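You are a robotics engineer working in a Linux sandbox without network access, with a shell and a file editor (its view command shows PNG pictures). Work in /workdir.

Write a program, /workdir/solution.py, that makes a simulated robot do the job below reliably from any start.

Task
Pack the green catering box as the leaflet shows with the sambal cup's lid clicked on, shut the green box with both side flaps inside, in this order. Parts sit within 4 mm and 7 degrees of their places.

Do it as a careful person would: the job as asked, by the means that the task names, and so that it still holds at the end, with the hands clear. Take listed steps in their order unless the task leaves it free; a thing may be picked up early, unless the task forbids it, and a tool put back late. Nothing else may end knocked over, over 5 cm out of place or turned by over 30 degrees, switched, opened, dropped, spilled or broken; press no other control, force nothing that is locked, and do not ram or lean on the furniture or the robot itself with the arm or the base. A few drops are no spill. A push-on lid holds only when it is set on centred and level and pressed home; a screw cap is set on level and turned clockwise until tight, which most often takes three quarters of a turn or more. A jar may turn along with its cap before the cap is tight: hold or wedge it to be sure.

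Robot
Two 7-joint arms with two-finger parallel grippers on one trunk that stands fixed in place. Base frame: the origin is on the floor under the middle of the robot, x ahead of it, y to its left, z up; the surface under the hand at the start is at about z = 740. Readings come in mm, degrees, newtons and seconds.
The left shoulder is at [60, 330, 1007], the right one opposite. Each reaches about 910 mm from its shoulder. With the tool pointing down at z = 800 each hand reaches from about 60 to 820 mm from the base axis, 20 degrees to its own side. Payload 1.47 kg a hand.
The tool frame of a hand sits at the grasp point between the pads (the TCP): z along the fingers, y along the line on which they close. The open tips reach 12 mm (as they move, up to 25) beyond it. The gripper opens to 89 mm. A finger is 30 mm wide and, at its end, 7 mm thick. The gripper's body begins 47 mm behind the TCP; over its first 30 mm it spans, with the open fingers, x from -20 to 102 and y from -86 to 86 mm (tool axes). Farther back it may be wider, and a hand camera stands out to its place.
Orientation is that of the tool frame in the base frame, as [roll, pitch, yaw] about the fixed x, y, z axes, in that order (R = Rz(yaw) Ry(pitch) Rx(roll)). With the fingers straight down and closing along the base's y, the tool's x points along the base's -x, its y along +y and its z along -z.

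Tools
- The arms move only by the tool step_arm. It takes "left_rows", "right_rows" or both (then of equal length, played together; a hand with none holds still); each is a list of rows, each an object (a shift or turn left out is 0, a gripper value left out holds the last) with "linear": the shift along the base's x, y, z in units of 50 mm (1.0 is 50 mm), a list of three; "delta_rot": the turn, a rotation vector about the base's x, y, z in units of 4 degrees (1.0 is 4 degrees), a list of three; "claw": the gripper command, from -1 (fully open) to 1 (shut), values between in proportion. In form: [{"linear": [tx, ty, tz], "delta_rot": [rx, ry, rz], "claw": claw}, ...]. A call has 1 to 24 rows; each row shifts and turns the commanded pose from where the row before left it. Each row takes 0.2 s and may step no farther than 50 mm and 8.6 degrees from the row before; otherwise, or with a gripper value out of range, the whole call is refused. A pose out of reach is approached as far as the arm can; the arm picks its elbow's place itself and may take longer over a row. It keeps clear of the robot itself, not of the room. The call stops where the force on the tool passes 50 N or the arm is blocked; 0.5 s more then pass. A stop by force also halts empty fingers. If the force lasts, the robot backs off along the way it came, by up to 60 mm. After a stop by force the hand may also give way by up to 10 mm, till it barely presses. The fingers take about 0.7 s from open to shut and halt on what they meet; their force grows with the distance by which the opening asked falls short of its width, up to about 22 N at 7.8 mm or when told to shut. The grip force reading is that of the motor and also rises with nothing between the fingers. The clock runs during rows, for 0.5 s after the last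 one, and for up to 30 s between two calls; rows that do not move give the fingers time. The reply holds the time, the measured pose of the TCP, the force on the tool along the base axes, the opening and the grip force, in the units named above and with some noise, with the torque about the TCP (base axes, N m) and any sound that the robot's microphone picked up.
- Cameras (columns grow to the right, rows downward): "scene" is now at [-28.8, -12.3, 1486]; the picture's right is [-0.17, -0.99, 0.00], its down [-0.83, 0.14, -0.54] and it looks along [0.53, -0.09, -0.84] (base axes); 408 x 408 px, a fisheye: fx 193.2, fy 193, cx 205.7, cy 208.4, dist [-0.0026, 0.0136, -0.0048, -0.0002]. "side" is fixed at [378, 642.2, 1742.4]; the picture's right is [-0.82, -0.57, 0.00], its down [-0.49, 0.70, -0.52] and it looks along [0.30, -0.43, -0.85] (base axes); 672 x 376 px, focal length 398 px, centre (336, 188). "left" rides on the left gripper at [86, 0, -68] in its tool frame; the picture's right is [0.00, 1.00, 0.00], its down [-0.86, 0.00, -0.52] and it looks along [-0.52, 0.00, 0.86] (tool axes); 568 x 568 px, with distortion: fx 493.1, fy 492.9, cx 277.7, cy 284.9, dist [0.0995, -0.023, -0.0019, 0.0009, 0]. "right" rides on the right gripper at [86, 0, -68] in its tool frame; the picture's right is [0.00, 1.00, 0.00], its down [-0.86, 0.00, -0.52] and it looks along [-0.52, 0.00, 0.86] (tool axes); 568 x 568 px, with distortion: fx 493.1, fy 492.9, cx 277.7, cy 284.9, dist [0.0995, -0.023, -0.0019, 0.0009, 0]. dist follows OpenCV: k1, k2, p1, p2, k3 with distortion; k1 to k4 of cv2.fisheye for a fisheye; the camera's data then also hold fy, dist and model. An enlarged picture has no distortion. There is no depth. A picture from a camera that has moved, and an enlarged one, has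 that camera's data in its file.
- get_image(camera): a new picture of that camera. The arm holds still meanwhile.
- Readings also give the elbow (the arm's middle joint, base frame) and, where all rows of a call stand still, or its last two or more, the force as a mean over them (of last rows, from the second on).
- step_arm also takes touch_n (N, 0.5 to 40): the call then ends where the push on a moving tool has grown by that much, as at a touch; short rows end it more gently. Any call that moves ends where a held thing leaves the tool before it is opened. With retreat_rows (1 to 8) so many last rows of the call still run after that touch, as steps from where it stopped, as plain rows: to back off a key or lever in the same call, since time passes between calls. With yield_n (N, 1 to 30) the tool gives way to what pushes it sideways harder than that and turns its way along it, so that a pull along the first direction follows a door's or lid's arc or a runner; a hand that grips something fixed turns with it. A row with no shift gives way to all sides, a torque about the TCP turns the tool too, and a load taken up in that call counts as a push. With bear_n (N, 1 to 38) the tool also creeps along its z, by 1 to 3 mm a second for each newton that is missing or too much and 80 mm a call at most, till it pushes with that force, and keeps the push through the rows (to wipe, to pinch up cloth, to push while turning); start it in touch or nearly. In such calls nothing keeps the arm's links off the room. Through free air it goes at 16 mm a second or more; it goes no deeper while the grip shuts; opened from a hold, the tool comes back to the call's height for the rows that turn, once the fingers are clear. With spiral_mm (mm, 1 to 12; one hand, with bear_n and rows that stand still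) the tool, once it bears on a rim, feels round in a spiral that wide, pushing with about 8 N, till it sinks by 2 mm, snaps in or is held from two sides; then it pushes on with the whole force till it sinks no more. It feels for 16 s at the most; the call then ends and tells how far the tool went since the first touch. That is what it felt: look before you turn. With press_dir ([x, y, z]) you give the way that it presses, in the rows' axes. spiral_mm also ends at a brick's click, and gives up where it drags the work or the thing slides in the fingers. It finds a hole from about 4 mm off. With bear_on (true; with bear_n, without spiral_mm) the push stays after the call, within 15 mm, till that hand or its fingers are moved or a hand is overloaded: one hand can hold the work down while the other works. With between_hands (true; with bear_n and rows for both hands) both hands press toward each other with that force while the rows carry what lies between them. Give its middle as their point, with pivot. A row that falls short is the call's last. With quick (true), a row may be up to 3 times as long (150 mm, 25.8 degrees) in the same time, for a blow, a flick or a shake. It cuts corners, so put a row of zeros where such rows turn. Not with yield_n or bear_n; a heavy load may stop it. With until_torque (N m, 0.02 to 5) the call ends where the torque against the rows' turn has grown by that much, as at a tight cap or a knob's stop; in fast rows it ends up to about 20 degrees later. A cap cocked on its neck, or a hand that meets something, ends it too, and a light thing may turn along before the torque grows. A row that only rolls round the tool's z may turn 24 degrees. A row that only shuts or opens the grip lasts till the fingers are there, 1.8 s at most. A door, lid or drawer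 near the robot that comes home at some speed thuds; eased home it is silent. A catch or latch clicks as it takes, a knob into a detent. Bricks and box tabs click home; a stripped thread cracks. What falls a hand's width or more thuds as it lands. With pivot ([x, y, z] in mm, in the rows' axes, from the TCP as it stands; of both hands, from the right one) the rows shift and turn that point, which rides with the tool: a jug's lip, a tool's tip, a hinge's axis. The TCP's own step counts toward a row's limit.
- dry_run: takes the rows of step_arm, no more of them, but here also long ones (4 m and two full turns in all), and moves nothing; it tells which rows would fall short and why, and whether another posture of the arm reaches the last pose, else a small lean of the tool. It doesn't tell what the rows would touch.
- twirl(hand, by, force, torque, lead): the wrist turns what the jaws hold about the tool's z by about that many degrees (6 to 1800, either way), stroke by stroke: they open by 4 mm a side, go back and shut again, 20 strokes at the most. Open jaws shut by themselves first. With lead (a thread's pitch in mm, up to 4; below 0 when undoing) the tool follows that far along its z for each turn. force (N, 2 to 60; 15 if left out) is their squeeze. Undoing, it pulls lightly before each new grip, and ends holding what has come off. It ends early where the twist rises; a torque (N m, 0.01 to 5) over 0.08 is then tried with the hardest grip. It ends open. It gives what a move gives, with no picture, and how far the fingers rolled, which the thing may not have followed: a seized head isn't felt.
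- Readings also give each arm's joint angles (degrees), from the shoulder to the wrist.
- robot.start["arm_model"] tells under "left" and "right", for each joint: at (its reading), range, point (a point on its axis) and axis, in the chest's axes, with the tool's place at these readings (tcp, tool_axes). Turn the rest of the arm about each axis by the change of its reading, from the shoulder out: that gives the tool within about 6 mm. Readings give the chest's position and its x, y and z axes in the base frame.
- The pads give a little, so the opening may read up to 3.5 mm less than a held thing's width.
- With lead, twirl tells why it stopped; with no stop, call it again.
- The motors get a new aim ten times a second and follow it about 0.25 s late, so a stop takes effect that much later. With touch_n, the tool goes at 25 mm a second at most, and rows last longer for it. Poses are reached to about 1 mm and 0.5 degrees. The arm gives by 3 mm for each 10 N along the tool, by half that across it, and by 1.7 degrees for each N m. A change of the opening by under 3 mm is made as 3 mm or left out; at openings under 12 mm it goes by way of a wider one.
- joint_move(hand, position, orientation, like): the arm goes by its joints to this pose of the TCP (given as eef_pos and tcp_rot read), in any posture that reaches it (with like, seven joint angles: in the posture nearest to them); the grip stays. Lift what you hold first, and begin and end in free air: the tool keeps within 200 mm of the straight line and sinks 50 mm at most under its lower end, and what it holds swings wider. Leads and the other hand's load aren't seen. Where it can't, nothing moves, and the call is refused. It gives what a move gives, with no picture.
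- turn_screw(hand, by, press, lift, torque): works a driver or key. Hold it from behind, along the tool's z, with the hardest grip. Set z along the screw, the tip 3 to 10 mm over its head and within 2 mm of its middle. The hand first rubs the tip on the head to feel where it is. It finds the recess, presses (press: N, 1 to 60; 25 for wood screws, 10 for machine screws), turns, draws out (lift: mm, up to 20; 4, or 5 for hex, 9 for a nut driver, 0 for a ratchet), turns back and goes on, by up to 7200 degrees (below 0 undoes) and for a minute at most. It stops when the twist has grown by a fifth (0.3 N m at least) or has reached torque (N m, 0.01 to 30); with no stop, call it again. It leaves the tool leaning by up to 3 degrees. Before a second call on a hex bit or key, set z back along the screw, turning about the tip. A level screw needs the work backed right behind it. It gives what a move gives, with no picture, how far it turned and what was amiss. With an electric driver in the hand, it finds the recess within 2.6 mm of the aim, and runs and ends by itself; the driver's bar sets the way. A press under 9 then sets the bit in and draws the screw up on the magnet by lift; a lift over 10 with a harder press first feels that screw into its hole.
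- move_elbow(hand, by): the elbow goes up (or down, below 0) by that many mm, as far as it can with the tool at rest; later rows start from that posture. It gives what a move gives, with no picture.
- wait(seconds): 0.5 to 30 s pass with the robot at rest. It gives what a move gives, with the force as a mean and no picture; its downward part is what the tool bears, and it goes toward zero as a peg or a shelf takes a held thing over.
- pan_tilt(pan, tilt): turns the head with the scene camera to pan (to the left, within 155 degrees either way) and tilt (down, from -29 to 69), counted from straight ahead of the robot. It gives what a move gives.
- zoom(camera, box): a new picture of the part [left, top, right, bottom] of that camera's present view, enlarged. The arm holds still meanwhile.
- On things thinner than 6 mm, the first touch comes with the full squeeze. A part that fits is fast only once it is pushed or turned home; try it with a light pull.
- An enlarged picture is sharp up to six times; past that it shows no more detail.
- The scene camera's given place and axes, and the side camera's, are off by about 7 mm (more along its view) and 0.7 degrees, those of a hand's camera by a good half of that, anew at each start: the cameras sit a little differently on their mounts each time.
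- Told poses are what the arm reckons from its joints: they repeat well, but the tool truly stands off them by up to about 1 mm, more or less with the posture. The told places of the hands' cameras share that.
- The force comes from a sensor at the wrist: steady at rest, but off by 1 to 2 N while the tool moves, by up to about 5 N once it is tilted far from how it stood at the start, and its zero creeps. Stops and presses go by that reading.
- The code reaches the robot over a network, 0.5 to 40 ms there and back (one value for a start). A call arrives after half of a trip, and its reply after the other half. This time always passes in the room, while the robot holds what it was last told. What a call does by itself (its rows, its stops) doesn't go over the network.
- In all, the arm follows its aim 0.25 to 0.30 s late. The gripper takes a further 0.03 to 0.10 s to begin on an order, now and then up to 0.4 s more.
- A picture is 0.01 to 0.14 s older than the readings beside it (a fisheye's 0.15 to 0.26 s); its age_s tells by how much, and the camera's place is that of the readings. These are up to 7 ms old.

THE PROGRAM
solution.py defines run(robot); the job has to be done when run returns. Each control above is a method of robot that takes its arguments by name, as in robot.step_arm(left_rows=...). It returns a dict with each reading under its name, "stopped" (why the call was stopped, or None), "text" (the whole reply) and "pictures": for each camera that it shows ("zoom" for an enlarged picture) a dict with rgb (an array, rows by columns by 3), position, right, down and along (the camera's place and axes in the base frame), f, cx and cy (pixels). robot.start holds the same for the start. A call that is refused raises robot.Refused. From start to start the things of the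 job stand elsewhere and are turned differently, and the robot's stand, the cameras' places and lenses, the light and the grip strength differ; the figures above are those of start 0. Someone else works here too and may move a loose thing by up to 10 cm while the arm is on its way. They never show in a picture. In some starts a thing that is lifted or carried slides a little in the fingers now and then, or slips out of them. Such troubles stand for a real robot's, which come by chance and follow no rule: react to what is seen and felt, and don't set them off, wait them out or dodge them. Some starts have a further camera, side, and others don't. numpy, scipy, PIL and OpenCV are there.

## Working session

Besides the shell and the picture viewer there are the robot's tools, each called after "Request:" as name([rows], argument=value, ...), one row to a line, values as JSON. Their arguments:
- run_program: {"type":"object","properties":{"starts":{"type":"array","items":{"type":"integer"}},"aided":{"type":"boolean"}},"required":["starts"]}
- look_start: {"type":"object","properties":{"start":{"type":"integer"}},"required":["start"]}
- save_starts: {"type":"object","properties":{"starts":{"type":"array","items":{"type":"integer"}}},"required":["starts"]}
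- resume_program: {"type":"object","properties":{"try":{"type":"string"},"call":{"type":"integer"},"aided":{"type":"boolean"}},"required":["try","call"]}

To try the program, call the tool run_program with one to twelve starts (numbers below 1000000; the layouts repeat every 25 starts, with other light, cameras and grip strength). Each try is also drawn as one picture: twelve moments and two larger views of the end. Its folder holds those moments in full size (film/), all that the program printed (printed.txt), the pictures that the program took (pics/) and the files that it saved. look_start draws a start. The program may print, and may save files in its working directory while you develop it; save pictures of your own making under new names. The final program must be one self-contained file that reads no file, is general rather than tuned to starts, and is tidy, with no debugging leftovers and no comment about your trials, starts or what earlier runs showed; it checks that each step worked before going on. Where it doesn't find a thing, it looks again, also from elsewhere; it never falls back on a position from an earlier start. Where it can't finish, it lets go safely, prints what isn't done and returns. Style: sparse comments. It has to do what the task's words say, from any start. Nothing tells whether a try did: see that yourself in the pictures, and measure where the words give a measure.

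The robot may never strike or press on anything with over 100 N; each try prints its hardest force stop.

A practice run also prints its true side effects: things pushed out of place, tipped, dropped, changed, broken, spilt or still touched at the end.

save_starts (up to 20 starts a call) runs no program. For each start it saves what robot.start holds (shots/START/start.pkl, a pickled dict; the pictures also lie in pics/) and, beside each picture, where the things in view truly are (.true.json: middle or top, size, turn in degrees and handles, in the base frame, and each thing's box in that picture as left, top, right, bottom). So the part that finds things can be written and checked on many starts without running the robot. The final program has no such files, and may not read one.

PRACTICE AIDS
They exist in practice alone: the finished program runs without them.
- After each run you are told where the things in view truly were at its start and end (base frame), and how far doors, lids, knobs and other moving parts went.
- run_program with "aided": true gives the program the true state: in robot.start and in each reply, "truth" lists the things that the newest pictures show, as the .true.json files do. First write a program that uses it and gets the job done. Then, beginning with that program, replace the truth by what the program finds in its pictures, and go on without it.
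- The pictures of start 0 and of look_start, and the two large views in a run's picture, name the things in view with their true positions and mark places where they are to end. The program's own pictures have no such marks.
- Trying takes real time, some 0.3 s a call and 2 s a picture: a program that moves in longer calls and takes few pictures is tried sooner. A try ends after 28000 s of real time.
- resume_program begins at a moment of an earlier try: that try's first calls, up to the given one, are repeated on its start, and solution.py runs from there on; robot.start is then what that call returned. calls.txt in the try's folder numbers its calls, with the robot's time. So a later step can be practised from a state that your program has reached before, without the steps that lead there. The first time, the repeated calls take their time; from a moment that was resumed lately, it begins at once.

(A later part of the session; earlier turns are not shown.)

```bash
cd /workdir; cat src/a_geom.py src/b_arm.py
```

```text
"""Packs the green catering box as its leaflet shows, and shuts it. Units: mm, degrees, newtons."""
import collections
import functools
import itertools

import cv2
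import numpy as np
from scipy.spatial.transform import Rotation

TABLE = 740.0
OPEN = 88.9


class Trouble(Exception):
    """A step did not go as it should."""


# ---------------------------------------------------------------- geometry

def shift(x=0.0, y=0.0, z=0.0):
    pose = np.eye(4)
    pose[:3, 3] = x, y, z
    return pose


def spin(vector):
    pose = np.eye(4)
    pose[:3, :3] = Rotation.from_rotvec(vector, degrees=True).as_matrix()
    return pose


def rx(angle):
    return spin([angle, 0, 0])


def ry(angle):
    return spin([0, angle, 0])


def rz(angle):
    return spin([0, 0, angle])


def inv(pose):
    return np.linalg.inv(pose)


def apply(pose, points):
    return np.asarray(points, float) @ pose[:3, :3].T + pose[:3, 3]


def norm(v):
    return np.linalg.norm(v, axis=-1)


def unit(v):
    return v / np.maximum(norm(v)[..., None], 1e-9)


def wrap(angle):
    return (angle + 180) % 360 - 180


def bearing(v):
    return np.degrees(np.arctan2(v[..., 1], v[..., 0]))


def yaw_of(pose):
    return bearing(pose[:3, 0])


def turn_between(a, b):
    return Rotation.from_matrix(b[..., :3, :3] @ np.swapaxes(a[..., :3, :3], -1, -2)).as_rotvec(degrees=True)


def downward(heading, lean=0.0):
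    """Fingers down and camera toward heading, the wrist leaning back from it."""
    return rz(heading) @ ry(-lean) @ rx(180)


def block(xs, ys, zs, pose=np.eye(4)):
    """An oriented block, as its middle's pose and its half sizes."""
    span = np.array([xs, ys, zs], float)
    return pose @ shift(*span.mean(1)), np.abs(span[:, 1] - span[:, 0]) / 2


def carried(pose, blocks):
    return [(pose @ middle, half) for middle, half in blocks]


def stacked(blocks):
    return np.array([middle for middle, _ in blocks]), np.array([half for _, half in blocks])


def clearance(some, others, beyond=80.0):
    """The least gap between two sets of blocks, by separating axes; below zero where they overlap."""
    if not some or not others:
        return beyond
    (a, half_a), (b, half_b) = stacked(some), stacked(others)
    apart = a[:, None, :3, 3] - b[:, :3, 3]
    outside = np.maximum(np.abs(np.einsum('nmi,mij->nmj', apart, b[:, :3, :3])) - half_b, 0)
    i, j = np.nonzero(norm(outside) - norm(half_a)[:, None] < beyond)
    if not len(i):
        return beyond
    a, b = a[i, :3, :3].transpose(0, 2, 1), b[j, :3, :3].transpose(0, 2, 1)
    axes = np.concatenate([a, b, np.cross(a[:, :, None], b[:, None]).reshape(-1, 9, 3)], 1)
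    spans = np.concatenate([a * half_a[i, :, None], b * half_b[j, :, None], apart[i, j, None]], 1)
    reach = np.abs(unit(axes) @ spans.transpose(0, 2, 1))
    gap = np.where(norm(axes) > 1e-3, reach[..., 6] - reach[..., :6].sum(-1), -1e3)
    return min(beyond, gap.max(1).min())


def hidden(blocks, points, eye):
    """Which points are covered by the blocks, seen from eye."""
    if not blocks:
        return np.zeros(len(points), bool)
    middles, half = stacked(blocks)
    local = (np.vstack([eye, points]) - middles[:, None, :3, 3]) @ middles[:, :3, :3]
    start, half = local[:, :1], half[:, None]
    ray = local[:, 1:] - start + 1e-9
    a, b = (-half - start) / ray, (half - start) / ray
    enter, leave = np.minimum(a, b).max(-1), np.maximum(a, b).min(-1)
    return ((enter < leave) & (leave > 0) & (enter < 1 - 3 / norm(points - eye))).any(0)


# ---------------------------------------------------------------- the gripper, in its tool frame

MOUNT = shift(86, 0, -68) @ ry(-31.2) @ rz(90)


def tip(width):
    """How far the finger tips reach beyond the TCP."""
    return np.sqrt(55 ** 2 - (width / 2 - 9) ** 2) - 29.9


def finger_blocks(width):
    y, z = width / 2, tip(width)
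    knuckle = np.interp(width, [0, 27, OPEN], [50, 64, 86])
    parts = []
    for s in (1, -1):
        parts += [block((-15, 15), (s * y, s * (y + 7)), (z - 40, z)),
                  block((-9, 9), (s * (y + 6), s * (y + 14)), (z - 42, z - 10)),
                  block((-11, 11), (s * (y + 2), s * (y + 17.5)), (z - 54, z - 40)),
                  block((-11, 11), (s * (y + 2), s * (y + 17.5 + knuckle) / 2), (-45, z - 52)),
                  block((-11, 11), (0, s * knuckle), (-85, np.interp(width, [0, OPEN], [-36, -45])))]
    return parts


BODY = [block((-28, 28), (-52, 52), (-85, -47)), block((-38, 38), (-52, 52), (-155, -85)),
        block((-58, -30), (-16, 16), (-120, -82)), block((30, 111), (-22, 22), (-102, -62)),
        block((-48, 48), (-48, 48), (-290, -155))]


def hand_blocks(width):
    return finger_blocks(width) + BODY


# ---------------------------------------------------------------- the arms

class Arm:
    def __init__(self, rig, name):
        self.rig, self.name = rig, name
        self.side = 1 if name == 'left' else -1
        model, chest = rig.state['arm_model'][name], np.array(rig.state['chest position'])
        self.zero, self.limits = np.array(model['at']), np.array(model['range'])
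        self.pivots, self.axes = np.array(model['point']) + chest, unit(np.array(model['axis']))
        self.tool = shift(*(model['tcp'] + chest))
        self.tool[:3, :3] = np.array(model['tool_axes']).T
        self.mount = self.told_mount = inv(self.pose) @ camera_pose(rig.state['pictures'][name])
        self.grey = np.full(3, 128, np.float32)
        self.rest = shift(330, self.side * 420, 1080) @ downward(0, 10)
        self.other = self.load = None

    def read(self, key):
        return np.array(self.rig.state[f'{self.name}_{key}'], float)

    @property
    def pose(self):
        pose = shift(*self.read('eef_pos'))
        pose[:3, :3] = Rotation.from_euler('xyz', self.read('tcp_rot'), degrees=True).as_matrix()
        return pose

    @property
    def width(self):
        return float(self.read('grip_width'))

    def azimuth(self, point):
        return bearing(np.asarray(point)[..., :2] - self.pivots[0, :2])

    def twist(self, pose):
        """The camera's heading, counted from the way the arm points."""
        return wrap(bearing(pose[..., :3, 1]) + 90 - self.azimuth(pose[..., :3, 3]))

    def forward(self, joints):
        turn, offset = np.eye(3)[None], np.zeros((len(joints), 3))
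        points, axes = [], []
        for angle, pivot, axis in zip((joints - self.zero).T, self.pivots, self.axes):
            points.append(turn @ pivot + offset)
            axes.append(np.broadcast_to(turn @ axis, offset.shape))
            turn = turn @ Rotation.from_rotvec(np.outer(angle, axis), degrees=True).as_matrix()
            offset = points[-1] - turn @ pivot
        return turn @ self.tool[:3, 3] + offset, turn @ self.tool[:3, :3], np.stack(points, 1), np.stack(axes, 1)

    def solve(self, poses):
        """Joint angles with the elbow up, and whether each pose is within easy reach."""
        poses = np.asarray(poses).reshape(-1, 4, 4)
        joints = np.tile([0.0, 10, 0, 100, 0, 70, 0], (len(poses), 1))
        joints[:, 0], joints[:, 6] = -self.side * self.azimuth(poses[:, :3, 3]), self.side * self.twist(poses)
        for _ in range(18):
            place, turn, points, axes = self.forward(joints)
            error = np.hstack([poses[:, :3, 3] - place, 250 * np.radians(turn_between(turn, poses))])
            jac = np.concatenate([np.cross(axes, place[:, None] - points), 250 * axes], -1)
            jac[:, 2] = 0
            step = np.linalg.solve(jac.transpose(0, 2, 1) @ jac + 100 * np.eye(6), error[..., None])
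            step = np.degrees(jac @ step)[..., 0]
            joints += step * np.minimum(1, 25 / (np.abs(step).max(1, keepdims=True) + 1e-9))
            joints[:, 3] = np.maximum(joints[:, 3], 30)
        free = ((joints > self.limits[:, 0] + 9) & (joints < self.limits[:, 1] - 9)).all(1)
        return joints, free & (norm(error) < 1) & (joints[:, 5] > 12)

    def glide(self, a, b, share):
        """Poses between a and b that keep the wrist off its stop."""
        heading = [self.twist(p) + self.azimuth(p[:3, 3]) for p in (a, b)]
        first = rz(-heading[0]) @ a
        tilt = turn_between(first, rz(-heading[1]) @ b)
        poses = np.array([rz(heading[0] + s * (heading[1] - heading[0])) @ spin(s * tilt) @ first for s in share])
        poses[:, :3, 3] = a[:3, 3] + np.outer(share, b[:3, 3] - a[:3, 3])
        return poses

    def path(self, stops, step=40.0, turn=8.0):
        """One pose a row, from the first stop through the others, resting for a row at each corner."""
        poses = [stops[0]]
        for a, b in zip(stops, stops[1:]):
            probe = self.glide(a, b, np.linspace(0, 1, 5))
            angle = norm(turn_between(probe[:-1], probe[1:])).max() * 4
            rows = max(1, int(np.ceil(max(norm(b[:3, 3] - a[:3, 3]) / step, angle / turn))))
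            poses += [*self.glide(a, b, np.arange(1, rows + 1) / rows), b]
        return np.array(poses[:-1])

    def move(self, *stops, step=40.0, turn=8.0, **options):
        return self.rig.play({self: self.path([self.pose, *stops], step, turn)}, **options)

    def grip(self, width):
        return self.rig.call('step_arm', **{f'{self.name}_rows': [{'claw': float(np.clip(1 - 2 * width / OPEN, -1, 1))}]})

    def swing(self, pose):
        """Goes to a pose in free air by the joints, ending with the elbow up."""
        angles = Rotation.from_matrix(pose[:3, :3]).as_euler('xyz', degrees=True)
        self.rig.call('joint_move', hand=self.name, position=pose[:3, 3].tolist(), orientation=angles.tolist(),
                      like=self.solve(pose)[0][0].tolist())


class Rig:
    def __init__(self, robot):
        self.robot, self.state = robot, dict(robot.start)
        self.arms = self.left, self.right = Arm(self, 'left'), Arm(self, 'right')
        self.left.other, self.right.other = self.right, self.left

    def call(self, tool, **arguments):
        try:
            reply = getattr(self.robot, tool)(**arguments)
        except self.robot.Refused as refusal:
            raise Trouble(f'{tool} was refused: {refusal}')
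        self.state.update(reply)
        return reply

    def play(self, paths, **options):
        """Runs the arms' paths together; returns why they stopped early, if they did."""
        count = max(len(poses) for poses in paths.values()) - 1
        rows = {}
        for arm, poses in paths.items():
            steps = zip(np.diff(poses[:, :3, 3], axis=0) / 50, turn_between(poses[:-1], poses[1:]) / 4)
            rows[f'{arm.name}_rows'] = [{'linear': s.tolist(), 'delta_rot': t.tolist()} for s, t in steps]
            rows[f'{arm.name}_rows'] += [{}] * (count + 1 - len(poses))
        for first in range(0, count, 24):
            reply = self.call('step_arm', **{key: some[first:first + 24] for key, some in rows.items()}, **options)
            if reply['stopped']:
                return reply['stopped']
        return None


def viewpoint(target, distance, heading, slant=0.0):
    """The tool pose whose camera faces target: from straight above, or slanted toward heading."""
    return shift(*target) @ rz(heading) @ ry(-slant) @ rz(-90) @ rx(180) @ shift(z=-distance) @ inv(MOUNT)
```

```bash
cd /workdir; cat src/c_things.py src/f_plan.py
```

```text
# ---------------------------------------------------------------- the things, each with its origin in the middle of its base

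RIM = (105.5, 69.1, 56.7)
FOOT = (95, 62.8)
LID = (101.9, 139.5)
LID_AT_REST = 105.0
FOLDED = 98.0
FLAP = [(0, 22.5), (18, 20), (26, 12), (47.5, 15), (47.5, 73), (0, 136)]
DIVIDERS = [((-24.3, -58), (-24.3, 58)), ((-24.3, 8.2), (86, 8.2)), ((-86, -23.6), (-24.3, -23.6)),
            ((25.8, -58), (25.8, 8.2)), ((58.7, -58), (58.7, 8.2))]
DIVIDER_TOP = 17.5
SIZE = {'box': (211, 138, 57), 'liner': (176, 120, 26), 'rice': (54, 75, 40), 'drumstick': (98, 42, 32), 'cup': (40, 40, 30),
        'cap': (45, 45, 10), 'tofu': (27, 56, 29), 'tempeh': (21, 57, 32), 'cucumber': (55, 26, 25)}
PLACE = {'liner': ('box', (0, 0, 1)), 'rice': ('liner', (-55.8, 17.7, 3)), 'drumstick': ('liner', (30.9, 33.5, 3)),
         'cup': ('liner', (0.4, -24.5, 3)), 'cap': ('cup', (0, 0, 23)), 'tofu': ('liner', (42.4, -25, 3)),
         'tempeh': ('liner', (72.8, -25, 3)), 'cucumber': ('liner', (-55.6, -40.8, 3))}
ORDER = ('liner', 'drumstick', 'rice', 'cup', 'cap', 'tofu', 'tempeh', 'cucumber')
ROUND = ('cup', 'cap')
FOODS = ('rice', 'drumstick', 'tofu', 'tempeh', 'cucumber')


def lid_frame(angle):
    """In the box's frame; the lid runs along -y from its hinge, and is shut at 0."""
    return shift(0, *RIM[1:]) @ rx(-angle)


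def flap_frame(side, angle, fold):
    return lid_frame(angle) @ shift(side * LID[0]) @ ry(side * fold)


def box_blocks(angle, folds):
    parts = [block((-FOOT[0], FOOT[0]), (-FOOT[1], FOOT[1]), (0, 1)),
             block((-LID[0], LID[0]), (-LID[1], 0), (-0.5, 0.5), lid_frame(angle))]
    for side, fold in zip((-1, 1), folds):
        flap = flap_frame(side, angle, fold)
        parts += [block((-1, 0), (-66, 66), (0, 58), rz(90 - 90 * side) @ shift(FOOT[0]) @ ry(10.9)),
                  block((-1, 0), (-101, 101), (0, 57.4), rz(90 * side) @ shift(FOOT[1]) @ ry(7)),
                  block((0, side * 47.5), (-78, -13), (-0.5, 0.5), flap),
                  block((0, side * 24), (-115, -78), (-0.5, 0.5), flap)]
    return parts


def solid(name):
    x, y, z = np.array(SIZE[name]) / (2, 2, 1)
    if name == 'liner':
        corners = [(-x + 1, -y + 1), (x - 1, -y + 1), (x - 1, y - 1), (-x + 1, y - 1)]
        walls = [(a, b, z) for a, b in zip(corners, corners[1:] + corners[:1])] + [(*d, DIVIDER_TOP) for d in DIVIDERS]
        return [block((-x, x), (-y, y), (0, 3))] + [
            block((min(a[0], b[0]) - 1, max(a[0], b[0]) + 1), (min(a[1], b[1]) - 1, max(a[1], b[1]) + 1), (0, top))
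            for a, b, top in walls]
    if name in ROUND:
        return [block((-0.96 * x, 0.96 * x), (-0.4 * x, 0.4 * x), (0, z), rz(a)) for a in (0, 45, 90, 135)]
    if name == 'drumstick':
        return [block((-x + 3, 2), (-y + 2, y - 2), (0, z - 3)), block((2, x), (-11, 11), (3, z - 6))]
    return [block((-x + 1, x - 1), (-y + 1, y - 1), (0, z - 2))]


class Scene:
    """Where the things are believed to be."""

    def __init__(self, at=(), packed=()):
        self.at, self.packed = dict(at), list(packed)
        self.lid, self.folds = LID_AT_REST, [0.0, 0.0]

    def shape(self, name):
        return box_blocks(self.lid, self.folds) if name == 'box' else solid(name)

    def blocks(self, *without):
        return [b for name, pose in self.at.items() if name not in without for b in carried(pose, self.shape(name))]

    def obstacles(self, *without):
        """The things, the table, the trunk, and what lies behind the things, where the leaflet and the bottle stand."""
        room = [block((0, 1200), (-900, 900), (TABLE - 50, TABLE)), block((-200, 150), (-200, 200), (0, 1600))]
        for y in range(-600, 601, 200):
            back = max([780] + [pose[0, 3] + 50 for pose in self.at.values() if abs(pose[1, 3] - y) < 220])
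            room.append(block((0, 200), (-100, 100), (0, 310), shift(back, y, TABLE) @ ry(30)))
        return self.blocks(*without) + room

    def dishes(self, *without):
        """The room that a dish may take up round each food that is still out."""
        return [block((-72, 72), (-72, 72), (-4, 8), self.at[name]) for name in FOODS
                if name in self.at and name not in self.packed and name not in without]

    def target(self, name):
        parent, spot = PLACE[name]
        turn = rz(yaw_of(self.at['box' if parent == 'box' else 'liner']))
        return shift(*self.at[parent][:3, 3]) @ turn @ shift(*spot)


# ---------------------------------------------------------------- how each thing is held

def pinch(point, heading, lean, width, depth=0.0, roll=0.0):
    """The tool's pose when the pads' lowest corner reaches depth past point."""
    corner = np.interp(abs(lean), [0, 20], [15.5, 5])
    ahead = np.sign(lean) * (15.5 * np.cos(np.radians(lean)) - corner)
    above = 15.5 * abs(np.sin(np.radians(lean))) - depth
    return shift(*point) @ rz(heading) @ rx(roll) @ shift(ahead, 0, above) @ downward(0, lean) @ shift(z=-tip(width))


Grip = collections.namedtuple('Grip', 'width approach squeeze release drop')
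GRIP = {'box': Grip(1.6, 24, 0, 14, (0, 0, 0.5)),
        'liner': Grip(2, 18, 0, 12, (0, 0, 0.5)),
        'rice': Grip(51, 72, 49, 56, (0, 0, 8)),
        'drumstick': Grip(39, 60, 36, 43, (0, 0, 14)),
        'cup': Grip(39.6, 60, 37, 45, (0, 0, 0.5)),
        'cap': Grip(44.4, 62, 42, 49, (0, 0, 0)),
        'tofu': Grip(22, 44, 20, 28, (0, 0, 9)),
        'tempeh': Grip(20, 40, 17, 23.5, (0, 0, 10)),
        'cucumber': Grip(24.4, 44, 22, 27, (0, 1.5, 15))}
LEANS = (0, 12, 20, 26, 32, 38, -12, -20)
HOVER = 72.0


@functools.cache
def grasps(name):
    """Ways to hold a thing, as the tool's poses in the thing's frame, and how much each is disliked."""
    if name == 'box':
        ways = [((s * 101.5, -10, 35), h, 0, 11 * s * np.sign(h)) for s in (1, -1) for h in (-90, 90)]
        ways += [((x, -66.5, 35), h, 0, 7 if h == 0 else -7) for x in (0, -45, 45) for h in (0, 180)]
    elif name == 'liner':
        ways = [((0, 8.2, 7), h, 0, 0) for h in (0, 180)]
        ways += [((-24.3, y, 7), h, 0, 0) for y in (27, -41) for h in (90, -90)]
    elif name == 'drumstick':
        ways = [((-20, 0, 14.3), h, 5, 19 if h == 0 else -19) for h in (0, 180)]
    else:
        height = {'rice': 17, 'cup': 15, 'cap': 1.5, 'tofu': 15.5, 'tempeh': 19, 'cucumber': 9.5}[name]
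        headings = range(0, 360, 30) if name in ROUND else (0, 180) if name == 'cucumber' else (90, -90)
        ways = [((0, 0, height), h, 0, 0) for h in headings]
    poses = [pinch(point, h, lean, GRIP[name].width, depth, roll) for point, h, depth, roll in ways for lean in LEANS]
    return np.array(poses), np.array([abs(lean) + 12 * (lean < 0) + 0.1 * norm(w[0][:2]) for w in ways for lean in LEANS])


def alike(name):
    """The turns that leave a thing looking the same."""
    step = 30 if name in ROUND else 360 if name in ('box', 'liner', 'drumstick') else 180
    return np.array([rz(angle) for angle in range(0, 360, step)])


def fork(side, angle, fold, width=3.5, back=0.0):
    """The tool's pose, in the box's frame, when the fingers straddle a flap from above."""
    return flap_frame(side, angle, fold) @ shift(30 * side, -74 - back) @ rx(-90) @ rz(90 + 90 * side) @ shift(z=-tip(width))


# ---------------------------------------------------------------- planning

def raised(pose, height):
    return shift(z=height) @ pose


def hover(pose, grasp):
    """Where the tool carries a thing just before setting it down at pose."""
    return raised(pose, TABLE + HOVER - pose[2, 3]) @ grasp


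def route(arm, start, goal, body, obstacles, box, margin=15.0):
    """Stops on a low, free way for the blocks that ride on the tool: straight, or round an end of the box."""
    def gap(pose):
        return clearance(carried(pose, body), obstacles, margin)

    need = max(min(gap(start), gap(goal)), 0) - 2
    ends = apply(inv(box), [start[:3, 3], goal[:3, 3]])
    detours = [apply(box, [(x, y, 0) for y in ys])[:, :2] for x in (-320, -250, -190, 190, 250, 320)
               for ys in (ends[:1, 1], ends[1:, 1], ends[:, 1], (ends[0, 1], -30), (-30, ends[1, 1]))]
    ways = [(0, [goal])]
    for height in sorted({max(start[2, 3], goal[2, 3], TABLE + h) for h in (0, 130, 180, 240, 300)}):
        first, last = (raised(pose, height - pose[2, 3]) for pose in (start, goal))
        climb = 6 * (height - min(start[2, 3], goal[2, 3]))
        ways.append((climb, [first, last, goal]))
        for points, shares in itertools.product(detours, ((0.4, 0.8), (0, 1), (0, 0), (1, 1))):
            between = arm.glide(first, last, shares[:len(points)])
            between[:, :2, 3] = points
            length = norm(np.diff([start[:2, 3], *points, goal[:2, 3]], axis=0)).sum()
            ways.append((climb + length + 40 * len(points), [first, *between, last, goal]))
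    for _, stops in sorted(ways, key=lambda way: way[0]):
        stops = [q for p, q in zip([start] + stops, stops) if not np.allclose(p, q, atol=0.01)] or [goal]
        if all(gap(pose) >= need for pose in stops):
            poses = arm.path([start, *stops], 20, 8)[1:]
            if all(gap(poses[k]) >= need for k in np.argsort(np.arange(len(poses)) % 5)) and arm.solve(poses)[1].all():
                return stops
    return None


def room_for_hand(pose, width, obstacles):
    """The least gap that the hand leaves on its way down to pose."""
    return min(clearance(carried(raised(pose, h), hand_blocks(width)), obstacles, 10) for h in (0, 25, HOVER))


def strain(arm, poses):
    """How awkward it is for an arm to come down to each pose; infinite where it cannot."""
    flat = poses.reshape(-1, 4, 4)
    joints, free = arm.solve(np.vstack([flat, raised(flat, HOVER)]))
    cost = np.maximum(np.abs(joints[:, 6]) - 60, 0) / 6 + np.maximum(55 - joints[:, 3], 0)
    cost += np.maximum(30 - joints[:, 5], 0) + np.maximum(-arm.side * np.tile(flat[:, 1, 3], 2), 0) / 10
    return np.where(free, cost, np.inf).reshape(2, *poses.shape[:-2]).max(0)


Transfer = collections.namedtuple('Transfer', 'cost arm turn grasp')


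def transfers(arms, scene, name, goal, leeway=0.0, enough=4):
    """Ways to take a thing to goal in one go, the best first.

    The tool takes it at scene.at[name] @ turn @ grasp and leaves it at goal @ drop @ grasp."""
    grip, (poses, dislike) = GRIP[name], grasps(name)
    picks, places = scene.at[name] @ alike(name)[:, None] @ poses, goal @ shift(*grip.drop) @ poses
    here = there = scene.obstacles(name)
    if name == 'box':
        here, there = here + carried(scene.at[name], lid_blocks(scene)), there + carried(goal, lid_blocks(scene))
    if name not in FOODS:
        here = here + scene.dishes()
    options = []
    for arm in arms:
        other = carried(arm.other.rest, hand_blocks(OPEN))
        cost = dislike + strain(arm, places)
        for k in np.nonzero(np.isfinite(cost))[0]:
            gap = room_for_hand(places[k], grip.release, there + other)
            cost[k] += np.inf if gap < -2 - leeway else 5 * max(3 - gap, 0)
        useful = np.nonzero(np.isfinite(cost))[0]
        if len(useful):
            total = cost[useful] + strain(arm, picks[:, useful])
            options += [(total[t, k], arm, t, useful[k], other) for t, k in zip(*np.nonzero(np.isfinite(total)))]
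    found = []
    for cost, arm, t, k, other in sorted(options, key=lambda option: option[0]):
        if sum(way.cost <= cost for way in found) >= enough:
            break
        gap = room_for_hand(picks[t, k], grip.approach, here + other)
        if gap > -leeway:
            found.append(Transfer(cost + 4 * max(8 - gap, 0), arm, alike(name)[t], poses[k]))
    return sorted(found, key=lambda way: way.cost)


def lid_blocks(scene):
    return [scene.shape('box')[k] for k in (1, 4, 5, 8, 9)]


def can_shut(arms, box):
    stages = [(LID_AT_REST, 0, 3.5, 70), (LID_AT_REST, 0), (LID_AT_REST, FOLDED, 3.5, 20), (85, FOLDED)]
    return all(arm.solve([box @ fork(-arm.side, *stage) for stage in stages])[1].all() for arm in arms)


def box_spots(arms, scene):
    """Poses for the box in which both arms can shut it, those with most room round it first."""
    others, spots = scene.blocks('box') + scene.dishes(), []
    grid = itertools.product(range(370, 540, 32), range(-140, 141, 35), range(-120, -59, 15))
    for pose in [scene.at['box']] + [shift(x, y, TABLE) @ rz(yaw) for x, y, yaw in grid]:
        body = [block((-108, 108), (-72, 72), (0, 57), pose), block((-150, 150), (72, 110), (0, 195), pose)]
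        gap = clearance(body, others, 90)
        awry = abs(wrap(yaw_of(pose) + 90)) + 0.3 * abs(pose[1, 3]) + 0.2 * abs(pose[0, 3] - 450)
        if gap > 8 and abs(wrap(yaw_of(pose) + 90)) < 35:
            spots.append((awry - gap - 25 * (pose is scene.at['box']), pose))
    return (pose for _, pose in sorted(spots, key=lambda spot: spot[0]) if can_shut(arms, pose))


def side_spots(scene, name):
    """Free places on the table to set a thing down and take it anew, the nearest first."""
    others, spots = scene.blocks(name) + scene.dishes(name), []
    for x, y, yaw in itertools.product(range(360, 730, 60), range(-420, 421, 60), range(0, 360, 45)):
        pose = shift(x, y, TABLE) @ rz(yaw)
        gap = clearance(carried(pose, solid(name)[:1]), others, 60)
        if gap > 25:
            spots.append((norm(pose[:2, 3] - scene.at[name][:2, 3]) - 4 * gap + abs(wrap(yaw - yaw_of(scene.at[name]))), pose))
    return [pose for _, pose in sorted(spots, key=lambda spot: spot[0])]


def hard_things(arms, scene, box):
    """How many things could not go straight into the box, if it stood at that pose."""
    future, count = Scene({**scene.at, 'box': box}), 0
    for name in ORDER:
        goal = future.target(name)
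        count += not transfers(arms, future, name, goal, enough=1)
        future.at[name] = goal
        future.packed.append(name)
    return count
```

```bash
cd /workdir; cat src/d_sight.py src/e_eyes.py
```

```text
# ---------------------------------------------------------------- what the things look like

# Ranges of log(red/green), log(green/blue) and log(green), all counted from the table's grey.
RED = [(0.5, 2.0), (-0.1, 0.35), (-2.2, 0.3)]
DARK = [(-0.3, 0.3), (-0.3, 0.3), (-5, -0.75)]
TONES = {'fingers': [DARK], 'liner': [DARK], 'cap': [RED], 'cup': [RED],
         'box': [[(0.035, 0.17), (0.085, 0.32), (-1.3, 0.7)], [(-0.9, -0.15), (0.05, 0.5), (-2.2, 0.1)]],
         'rice': [[(0.015, 0.07), (0.03, 0.10), (-1.1, 0.65)]],
         'drumstick': [[(0.33, 0.6), (0.42, 1.0), (-1.6, 0.2)]],
         'tofu': [[(0.17, 0.31), (0.6, 1.2), (-1.2, 0.5)]],
         'tempeh': [[(0.27, 0.5), (0.2, 0.58), (-1.9, -0.1)]],
         'cucumber': [[(-0.5, -0.14), (0.3, 0.95), (-1.6, 0.4)]]}


def corners(xs, ys, zs):
    return np.array(list(itertools.product(xs, ys, zs)), float)


def ring(radius, height, count=40):
    angle = np.linspace(0, 2 * np.pi, count, endpoint=False)
    return np.c_[radius * np.cos(angle), radius * np.sin(angle), np.full(count, height)]


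def pillow(half, powers):
    """A superellipsoid."""
    grid = np.stack(np.meshgrid(*[np.linspace(-1, 1, 9)] * 3), -1).reshape(-1, 3)
    rays = grid[np.abs(grid).max(1) == 1]
    lo, hi = np.zeros(len(rays)), np.ones(len(rays))
    for _ in range(20):
        scale = (lo + hi) / 2
        inside = (np.abs(rays * scale[:, None]) ** np.asarray(powers)).sum(1) < 1
        lo, hi = np.where(inside, scale, lo), np.where(inside, hi, scale)
    return rays * lo[:, None] * half + (0, 0, half[2])


def drumstick(sections):
    rings = [ring(1, 0, 20)[:, [2, 0, 1]] * (0, wide, high) + (x, 0, z) for x, z, wide, high in sections]
    return [np.vstack(rings[a:b + 1]) for a, b in ((0, 5), (5, 6), (6, 7), (7, 8), (8, 11))]


SECTIONS = [(-48.7, 15.3, 2.7, 2.8), (-46, 15.2, 10, 8), (-40, 15, 16, 12), (-31, 14.7, 19.2, 14.4),
            (-20, 14.3, 20.8, 15.9), (-5, 13.8, 17.3, 13.4), (10, 12.5, 11.8, 10.8), (22, 11.1, 8.6, 7.7),
            (32, 9.9, 8.4, 8.3), (40, 9, 11.4, 10.1), (46, 8.2, 9.4, 8.3), (48.2, 7.9, 3, 3)]
FORMS = {'liner': [corners((-87.7, 87.7), (-59.8, 59.8), (0, 25.5))],
         'rice': [pillow((27.1, 37.4, 19.1), (4.1, 4.6, 4.5))],
         'tofu': [pillow((13.1, 27.5, 14.2), (7.1, 7.4, 5.6))],
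         'tempeh': [pillow((10.2, 27.7, 16.1), (7.9, 8.8, 7.5))],
         'cucumber': [pillow((27, 12.5, 12.5), (3, 3, 3))],
         'drumstick': drumstick(SECTIONS),
         'cup': [ring(18.1, 30), ring(18.3, 21)],
         'cap': [np.vstack([ring(21.7, 0), ring(22.3, 9.3)])]}


def box_form(angle, folds):
    parts = [np.vstack([corners((-RIM[0], RIM[0]), (-RIM[1], RIM[1]), RIM[2:]),
                        corners((-FOOT[0], FOOT[0]), (-FOOT[1], FOOT[1]), (0,))]),
             apply(lid_frame(angle), corners((-LID[0], LID[0]), (-LID[1], 0), (0,)))]
    for side, fold in zip((-1, 1), folds):
        flap = apply(flap_frame(side, angle, fold), [(side * u, -s, 0) for u, s in FLAP])
        parts += [flap[[0, 1, 4, 5]], flap[1:5]]
    return parts


def pad_form(width):
    y, z = width / 2, tip(width)
    return [part for s in (1, -1) for part in (
        corners((-15, 15), (s * (y + 1.7), s * (y + 8)), (z - 45, z - 0.8)),
        corners((-13.9, 13.9), (s * y, s * (y + 2)), (z - 45, z - 1.4)))]


# ---------------------------------------------------------------- pictures

def camera_pose(picture):
    pose = shift(*picture['position'])
    pose[:3, :3] = np.array([picture['right'], picture['down'], picture['along']]).T
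    return pose


def likeness(tone, rgb):
    """How well colours, white balanced, agree with a tone."""
    r, g, b = np.moveaxis(np.log(np.maximum(rgb, 0) + 0.03), -1, 0)
    found = np.stack([r - g, g - b, g], -1)
    best = 0
    for lo, hi in np.transpose(TONES[tone], (0, 2, 1)):
        miss = np.maximum(np.maximum(lo - found, found - hi), 0) / np.minimum(0.2 * (hi - lo), (0.15, 0.15, 0.2))
        best = np.maximum(best, np.exp(-(miss ** 2).sum(-1)))
    return best


def contrast(a, b):
    """The difference between colours, with more weight on hue than on brightness."""
    return norm((a - b) @ np.array([[0.33, 2, 0], [0.34, -2, 2], [0.33, 0, -2]], np.float32))


class View:
    def __init__(self, arm, picture):
        self.arm, self.width, self.picture = arm, arm.width, picture
        self.raw = cv2.GaussianBlur(np.asarray(picture['rgb'], np.float32), (0, 0), 0.8)
        self.tool = camera_pose(picture) @ inv(arm.told_mount)

    @property
    def camera(self):
        return self.tool @ self.arm.mount

    def project(self, points, camera=None):
        local = apply(inv(self.camera if camera is None else camera), points)
        x, y = np.moveaxis(np.clip(local[..., :2] / np.maximum(local[..., 2:], 1), -1.2, 1.2), -1, 0)
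        p = self.picture
        k1, k2, p1, p2, k3 = p.get('dist', np.zeros(5))
        r = x * x + y * y
        gain = 1 + r * (k1 + r * (k2 + r * k3))
        return np.stack([p['cx'] + p['f'] * (x * gain + 2 * p1 * x * y + p2 * (r + 2 * x * x)),
                         p['cy'] + p.get('fy', p['f']) * (y * gain + 2 * p2 * x * y + p1 * (r + 2 * y * y))], -1)

    def framed(self, pixels, border=4):
        return ((pixels > border) & (pixels < np.array(self.raw.shape[1::-1]) - 1 - border)).all(-1)

    def colour(self, pixels):
        flat = pixels.reshape(len(pixels), -1, 2).astype(np.float32)
        found = cv2.remap(self.raw, flat, None, cv2.INTER_LINEAR, borderMode=cv2.BORDER_REPLICATE)
        return found.reshape(*pixels.shape[:-1], 3) / self.arm.grey

    def fingers(self):
        return [(middle, half + 1.5) for middle, half in carried(self.tool, finger_blocks(self.width))]

    def outline(self, parts, spacing, camera=None, common=False):
        """Spots round convex parts, or round what they have in common: each between two points, with its normal."""
        local = apply(inv(self.camera if camera is None else camera), np.vstack(parts))
        flat = self.picture['f'] * local[:, :2] / np.maximum(local[:, 2:], 15)
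        spots, fences = [], []
        for first, part in zip(np.cumsum([0] + [len(p) for p in parts]), parts):
            a = first + cv2.convexHull(flat[first:first + len(part)].astype(np.float32), returnPoints=False).ravel()
            b = np.roll(a, -1)
            length = norm(flat[b] - flat[a]) + 1e-9
            normal = unit(flat[b] - flat[a])[:, ::-1] * (1, -1)
            along = np.arange(spacing / 2, length.sum(), spacing)
            edge = np.searchsorted(np.cumsum(length), along)
            share = 1 - (np.cumsum(length)[edge] - along) / length[edge]
            spots.append(np.c_[a[edge], b[edge], share, normal[edge]])
            fences.append((normal, (normal * flat[a]).sum(1)))
        spots = np.vstack(spots)
        a, b, share, normal = spots[:, 0].astype(int), spots[:, 1].astype(int), spots[:, 2:3], spots[:, 3:]
        probe = flat[a] + share * (flat[b] - flat[a]) + (-0.5 if common else 1.5) * normal
        outside = np.array([(probe @ n.T > offset).any(1) for n, offset in fences])
        free = ~outside.any(0) if common else outside.all(0)
        depth = np.maximum(local[:, 2:], 15)
        share = share * depth[a] / (share * depth[a] + (1 - share) * depth[b])
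        return a[free], b[free], share[free], normal[free]

    def edges(self, tone, pixels, normals, reach):
        """At each pixel along the normals: how sure it is that the thing ends there, and where exactly."""
        steps = np.arange(-reach - 5, reach + 5.5)
        line = pixels[:, None] + steps[:, None] * normals[:, None]
        aside = 1.2 * normals[:, None, ::-1] * (1, -1)
        rgb = sum(self.colour(line + k * aside) for k in (-1, 0, 1)) / 3
        slope, like = contrast(rgb[:, 2:], rgb[:, :-2]), likeness(tone, rgb)
        here, before, after = slope[:, 4:-4], slope[:, 3:-5], slope[:, 5:-3]
        sharp = np.maximum(here - (slope[:, :-8] + slope[:, 8:]) / 2, here / 5) * ((here >= before) & (here > after))
        inside, outside = like[:, 2:-8], like[:, 8:-2] * (tone != 'rice')
        sure = sharp / (sharp + 0.012 + 0.03 * rgb[:, 5:-5, 1]) * (0.12 + inside * (1 - 0.75 * outside))
        return sure, steps[5:-5] + np.clip((after - before) / (4 * here - 2 * before - 2 * after + 1e-9), -1, 1)


def best_guess(slope, profiles, pull, reach):
    """Of many trial steps, the one that brings most of the outline onto edges."""
    blurred = cv2.GaussianBlur(np.pad(profiles, ((0, 0), (4, 4))), (0, 1), reach / 10 + 0.5)
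    spread = np.linalg.cholesky(np.linalg.inv(slope.T @ slope / len(slope) / (0.45 * reach) ** 2 + pull))
    dice, step = np.random.default_rng(0), np.zeros(len(pull))
    for scale in (1, 0.35):
        trials = np.vstack([step, step + scale * dice.normal(size=(600, len(step))) @ spread.T])
        column = np.clip(np.rint(trials @ slope.T) + reach + 4, 0, 2 * reach + 8).astype(int)
        step = trials[blurred[np.arange(len(slope)), column].sum(1).argmax()]
    return step


def adjust(terms, start, spread, reaches):
    """Finds the values for which outlines lie on the pictures' edges.

    Each term is (view, tone, covering blocks, model), where model(values) gives the camera's pose and the parts.
    Returns the values, how well the outlines agree with the edges (0 to 1), and how many spots were in sight."""
    values, pull = np.array(start, float), np.diag(1 / np.square(spread))
    for reach in reaches:
        found = []
        for view, tone, cover, model in terms:
            camera, parts = model(values)
            a, b, share, normals = view.outline(parts, 5, camera, common=tone == 'cup')

            def spots(form):
                points = np.vstack(form)
                return points[a] + share * (points[b] - points[a])

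            pixels = view.project(spots(parts), camera)
            seen = view.framed(pixels) & ~hidden(cover, spots(parts), camera[:3, 3])
            if seen.any():
                a, b, share, normals, pixels = a[seen], b[seen], share[seen], normals[seen], pixels[seen]
                varied = [model(values + 0.02 * step) for step in np.eye(len(values))]
                slope = np.array([((view.project(spots(p), c) - pixels) * normals).sum(1) / 0.02 for c, p in varied])
                found.append((slope.T, *view.edges(tone, pixels, normals, reach)))
        if not found:
            return values, 0.0, 0
        slope, profiles, places = (np.vstack(part) for part in zip(*found))
        step = best_guess(slope, profiles, pull, reach) if reach > 5 else np.zeros(len(values))
        width = max(3, 0.4 * reach)
        best = (profiles * np.exp(-0.7 * ((places - (slope @ step)[:, None]) / width) ** 2)).argmax(1)
        miss, sure = places[np.arange(len(best)), best], profiles[np.arange(len(best)), best]
        for scale in np.geomspace(width, width / 3, 5):
            weight = 2.7 * sure / (1 + ((miss - slope @ step) / scale) ** 2) ** 2 / width ** 2
            step = np.linalg.solve((slope.T * weight) @ slope + pull, slope.T @ (weight * miss) - pull @ (values - start))
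        values += step
    agreement = np.minimum(sure / 0.5, 1) * np.exp(-((miss - slope @ step) / 2.5) ** 2)
    return values, agreement.mean(), len(miss)


def nudged(pose, values):
    """A pose shifted along and turned about its own axes."""
    return pose @ shift(*values[:3]) @ spin(values[3:6])


# ---------------------------------------------------------------- finding the things

CELL = 3.0
GRID = np.stack(np.meshgrid(np.arange(255, 920, CELL), np.arange(-590, 600, CELL), indexing='ij'), -1)


def form(name, pose, lid=LID_AT_REST, folds=(0, 0)):
    return [apply(pose, part) for part in (box_form(lid, folds) if name == 'box' else FORMS[name])]


def plan_view(views, height, cover):
    """What each view shows of a level plane: the cells that it sees, and their colours."""
    points = np.c_[GRID.reshape(-1, 2), np.full(GRID.size // 2, height)]
    layers = []
    for view in views:
        pixels = view.project(points)
        cells = np.nonzero(view.framed(pixels))[0]
        cells = cells[~hidden(view.fingers() + cover, points[cells], view.camera[:3, 3])]
        if len(cells):
            layers.append((cells, view.colour(np.resize(pixels[cells], (len(cells) // 500 + 1, 500, 2))).reshape(-1, 3)[:len(cells)]))
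    return layers


def candidates(name, layers, count):
    """Where a thing's colour fills its footprint but not the ground round it: (score, x, y, yaw)."""
    like, seen, light = np.zeros((3, *GRID.shape[:2]), np.float32)
    for cells, colours in layers:
        like.flat[cells] += likeness(name, colours)
        light.flat[cells] = np.minimum(colours[:, 1], np.where(seen.flat[cells], light.flat[cells], np.inf))
        seen.flat[cells] += 1
    like, seen = like / np.maximum(seen, 1), np.minimum(seen, 1)
    if name == 'rice':  # it shares its hue with the steel dish, but is light from every side
        around = cv2.GaussianBlur(light, (0, 0), 30 / CELL) / (cv2.GaussianBlur(seen, (0, 0), 30 / CELL) + 1e-6)
        like *= np.clip((light / (around + 1e-6) - 1) / 0.12, 0, 1)
    half = np.array(SIZE[name][:2]) / 2
    span = CELL * np.arange(-(norm(half) + 25) // CELL, (norm(half) + 25) // CELL + 2)
    patch = np.stack(np.meshgrid(span, span, indexing='ij'), -1)

    def mean(mask):
        mask = (mask / mask.sum()).astype(np.float32)
        return cv2.filter2D(like, -1, mask, borderType=0) / np.maximum(cv2.filter2D(seen, -1, mask, borderType=0), 0.5)

    yaws = [0] if name in ROUND else np.arange(0, 180, 10)
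    scores = []
    for yaw in yaws:
        beyond = norm(patch) - half[0] if name in ROUND else (np.abs(patch @ rz(yaw)[:2, :2]) - half).max(-1)
        scores.append(mean(beyond < -3) - mean((beyond > 5) & (beyond < 20)))
    best, turn = np.max(scores, 0), np.argmax(scores, 0)
    found = []
    while len(found) < count and best.max() > 0.1:
        cell = np.unravel_index(best.argmax(), best.shape)
        found.append((best[cell], *GRID[cell], yaws[turn[cell]]))
        best[norm(GRID - GRID[cell]) < max(25, 0.6 * half.min())] = 0
    return found


def divided(views, pose, cover):
    """How plainly the pictures show dividers where the liner would have them."""
    lines = np.array([[(*a, 10), (*b, 10)] for a, b in DIVIDERS], float)
    along = lines[:, 1] - lines[:, 0]
    spots = lines[:, None, 0] + np.linspace(0.2, 0.8, 8)[:, None] * along[:, None]
    across = np.linspace(-4, 4, 13)[:, None] * np.cross(unit(along), (0, 0, 1))[:, None, None]
    points = apply(pose, spots[:, :, None] + across).reshape(-1, 13, 3)
    ranges = [0.0]
    for view in views:
        pixels = view.project(points)
        seen = view.framed(pixels).all(1) & ~hidden(view.fingers() + cover, points[:, 6], view.camera[:3, 3])
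        ranges += list(np.ptp(np.log(view.colour(pixels).mean(-1) + 0.03), axis=1)[seen])
    return np.median(ranges)


UPRIGHT = (30, 30, 0.01, 0.01, 0.01, 20)
ANY_LEVEL = (30, 30, 2, 0.01, 0.01, 20)
SURE = {'rice': 0.55, 'drumstick': 0.55, 'cucumber': 0.55}


class Eyes:
    def __init__(self, rig, scene):
        self.rig, self.scene = rig, scene

    def snap(self, arm):
        return View(arm, self.rig.call('get_image', camera=arm.name)['pictures'][arm.name])

    def cover(self, name, view):
        return view.fingers() + self.scene.blocks(name)

    def balance(self, views):
        for arm in self.rig.arms:
            pixels = np.concatenate([v.raw[:350:4, ::4].reshape(-1, 3) for v in views if v.arm is arm]) + 1
            arm.grey = (np.median(pixels / pixels[:, 1:2], 0) * np.median(pixels[:, 1])).astype(np.float32)

    def calibrate(self, views, sightings):
        """Finds how the cameras sit on the hands, from the fingers and from things seen from several sides."""
        def camera(view, values):
            return nudged(view.tool @ view.arm.told_mount, values[3 - 3 * view.arm.side:])

        def pads(view):
            return lambda values: (camera(view, values), [apply(view.tool, part) for part in pad_form(view.width)])

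        def placed(name, values):
            x, y, yaw = values[13 + 3 * list(sightings).index(name):][:3]
            return self.scene.at[name] @ shift(x, y) @ rz(yaw)

        def thing(view, name):
            return lambda values: (camera(view, values), form(name, placed(name, values), LID_AT_REST + values[12]))

        terms = [(view, 'fingers', carried(view.tool, finger_blocks(view.width)[1::5]), pads(view)) for view in views]
        terms += [(view, name, self.cover(name, view), thing(view, name)) for name in sightings
                  for view in sightings[name] if view.framed(view.project(self.scene.at[name][:3, 3]), -60)]
        start = np.zeros(13 + 3 * len(sightings))
        for arm in self.rig.arms:
            offset = inv(arm.told_mount) @ arm.mount
            start[3 - 3 * arm.side:][:6] = *offset[:3, 3], *turn_between(np.eye(4), offset)
        if sightings:
            values = adjust(terms, start, [4, 4, 6, 0.7, 0.7, 0.7] * 2 + [3] + [4, 4, 2] * len(sightings), (10, 5, 3, 3))[0]
        else:
            values = adjust(terms, start, [3, 3, 5, 0.3, 0.3, 0.3] * 2 + [1], (45, 30, 15, 6, 3, 3))[0]
        for arm in self.rig.arms:
            arm.mount = nudged(arm.told_mount, values[3 - 3 * arm.side:])
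        self.scene.at.update({name: placed(name, values) for name in sightings})

    def fit(self, name, views, guess, spread=UPRIGHT, reaches=(12, 5, 3, 3)):
        """The pose near guess that suits the views best, and how well it does."""
        def model(view):
            return lambda values: (view.camera, form(name, nudged(guess, values), self.scene.lid + values[6]))

        views = [view for view in views if view.framed(view.project(guess[:3, 3]), -150)]
        terms = [(view, name, self.cover(name, view), model(view)) for view in views]
        values, agreement, count = adjust(terms, np.zeros(7), [*spread, 3], reaches)
        return nudged(guess, values), agreement * min(1, count / 20)

    def search(self, name, views):
        """Where the views show a thing most plainly, and how plainly."""
        best = None, 0.0
        layers = plan_view(views, TABLE + (55 if name == 'box' else 20), self.scene.blocks(name, *ORDER))
        for score, x, y, yaw in candidates(name, layers, 4):
            for turn in (0, 180) if name in ('box', 'drumstick') else (-12, 12) if name == 'rice' else (0,):
                guess = shift(x, y, TABLE + 4 * (name in FOODS)) @ rz(yaw + turn)
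                pose, agreement = self.fit(name, views, guess, reaches=(40, 25, 12, 5, 3) if name == 'box' else (16, 8, 4, 3))
                if name == 'liner':
                    pose = max((pose, pose @ rz(180)), key=lambda p: divided(views, p, self.scene.blocks(name)))
                rating = agreement * min(1, score / (0.45 if name in ('box', 'liner') else 0.7))
                best = max(best, (pose, rating), key=lambda found: found[1])
        return best
```

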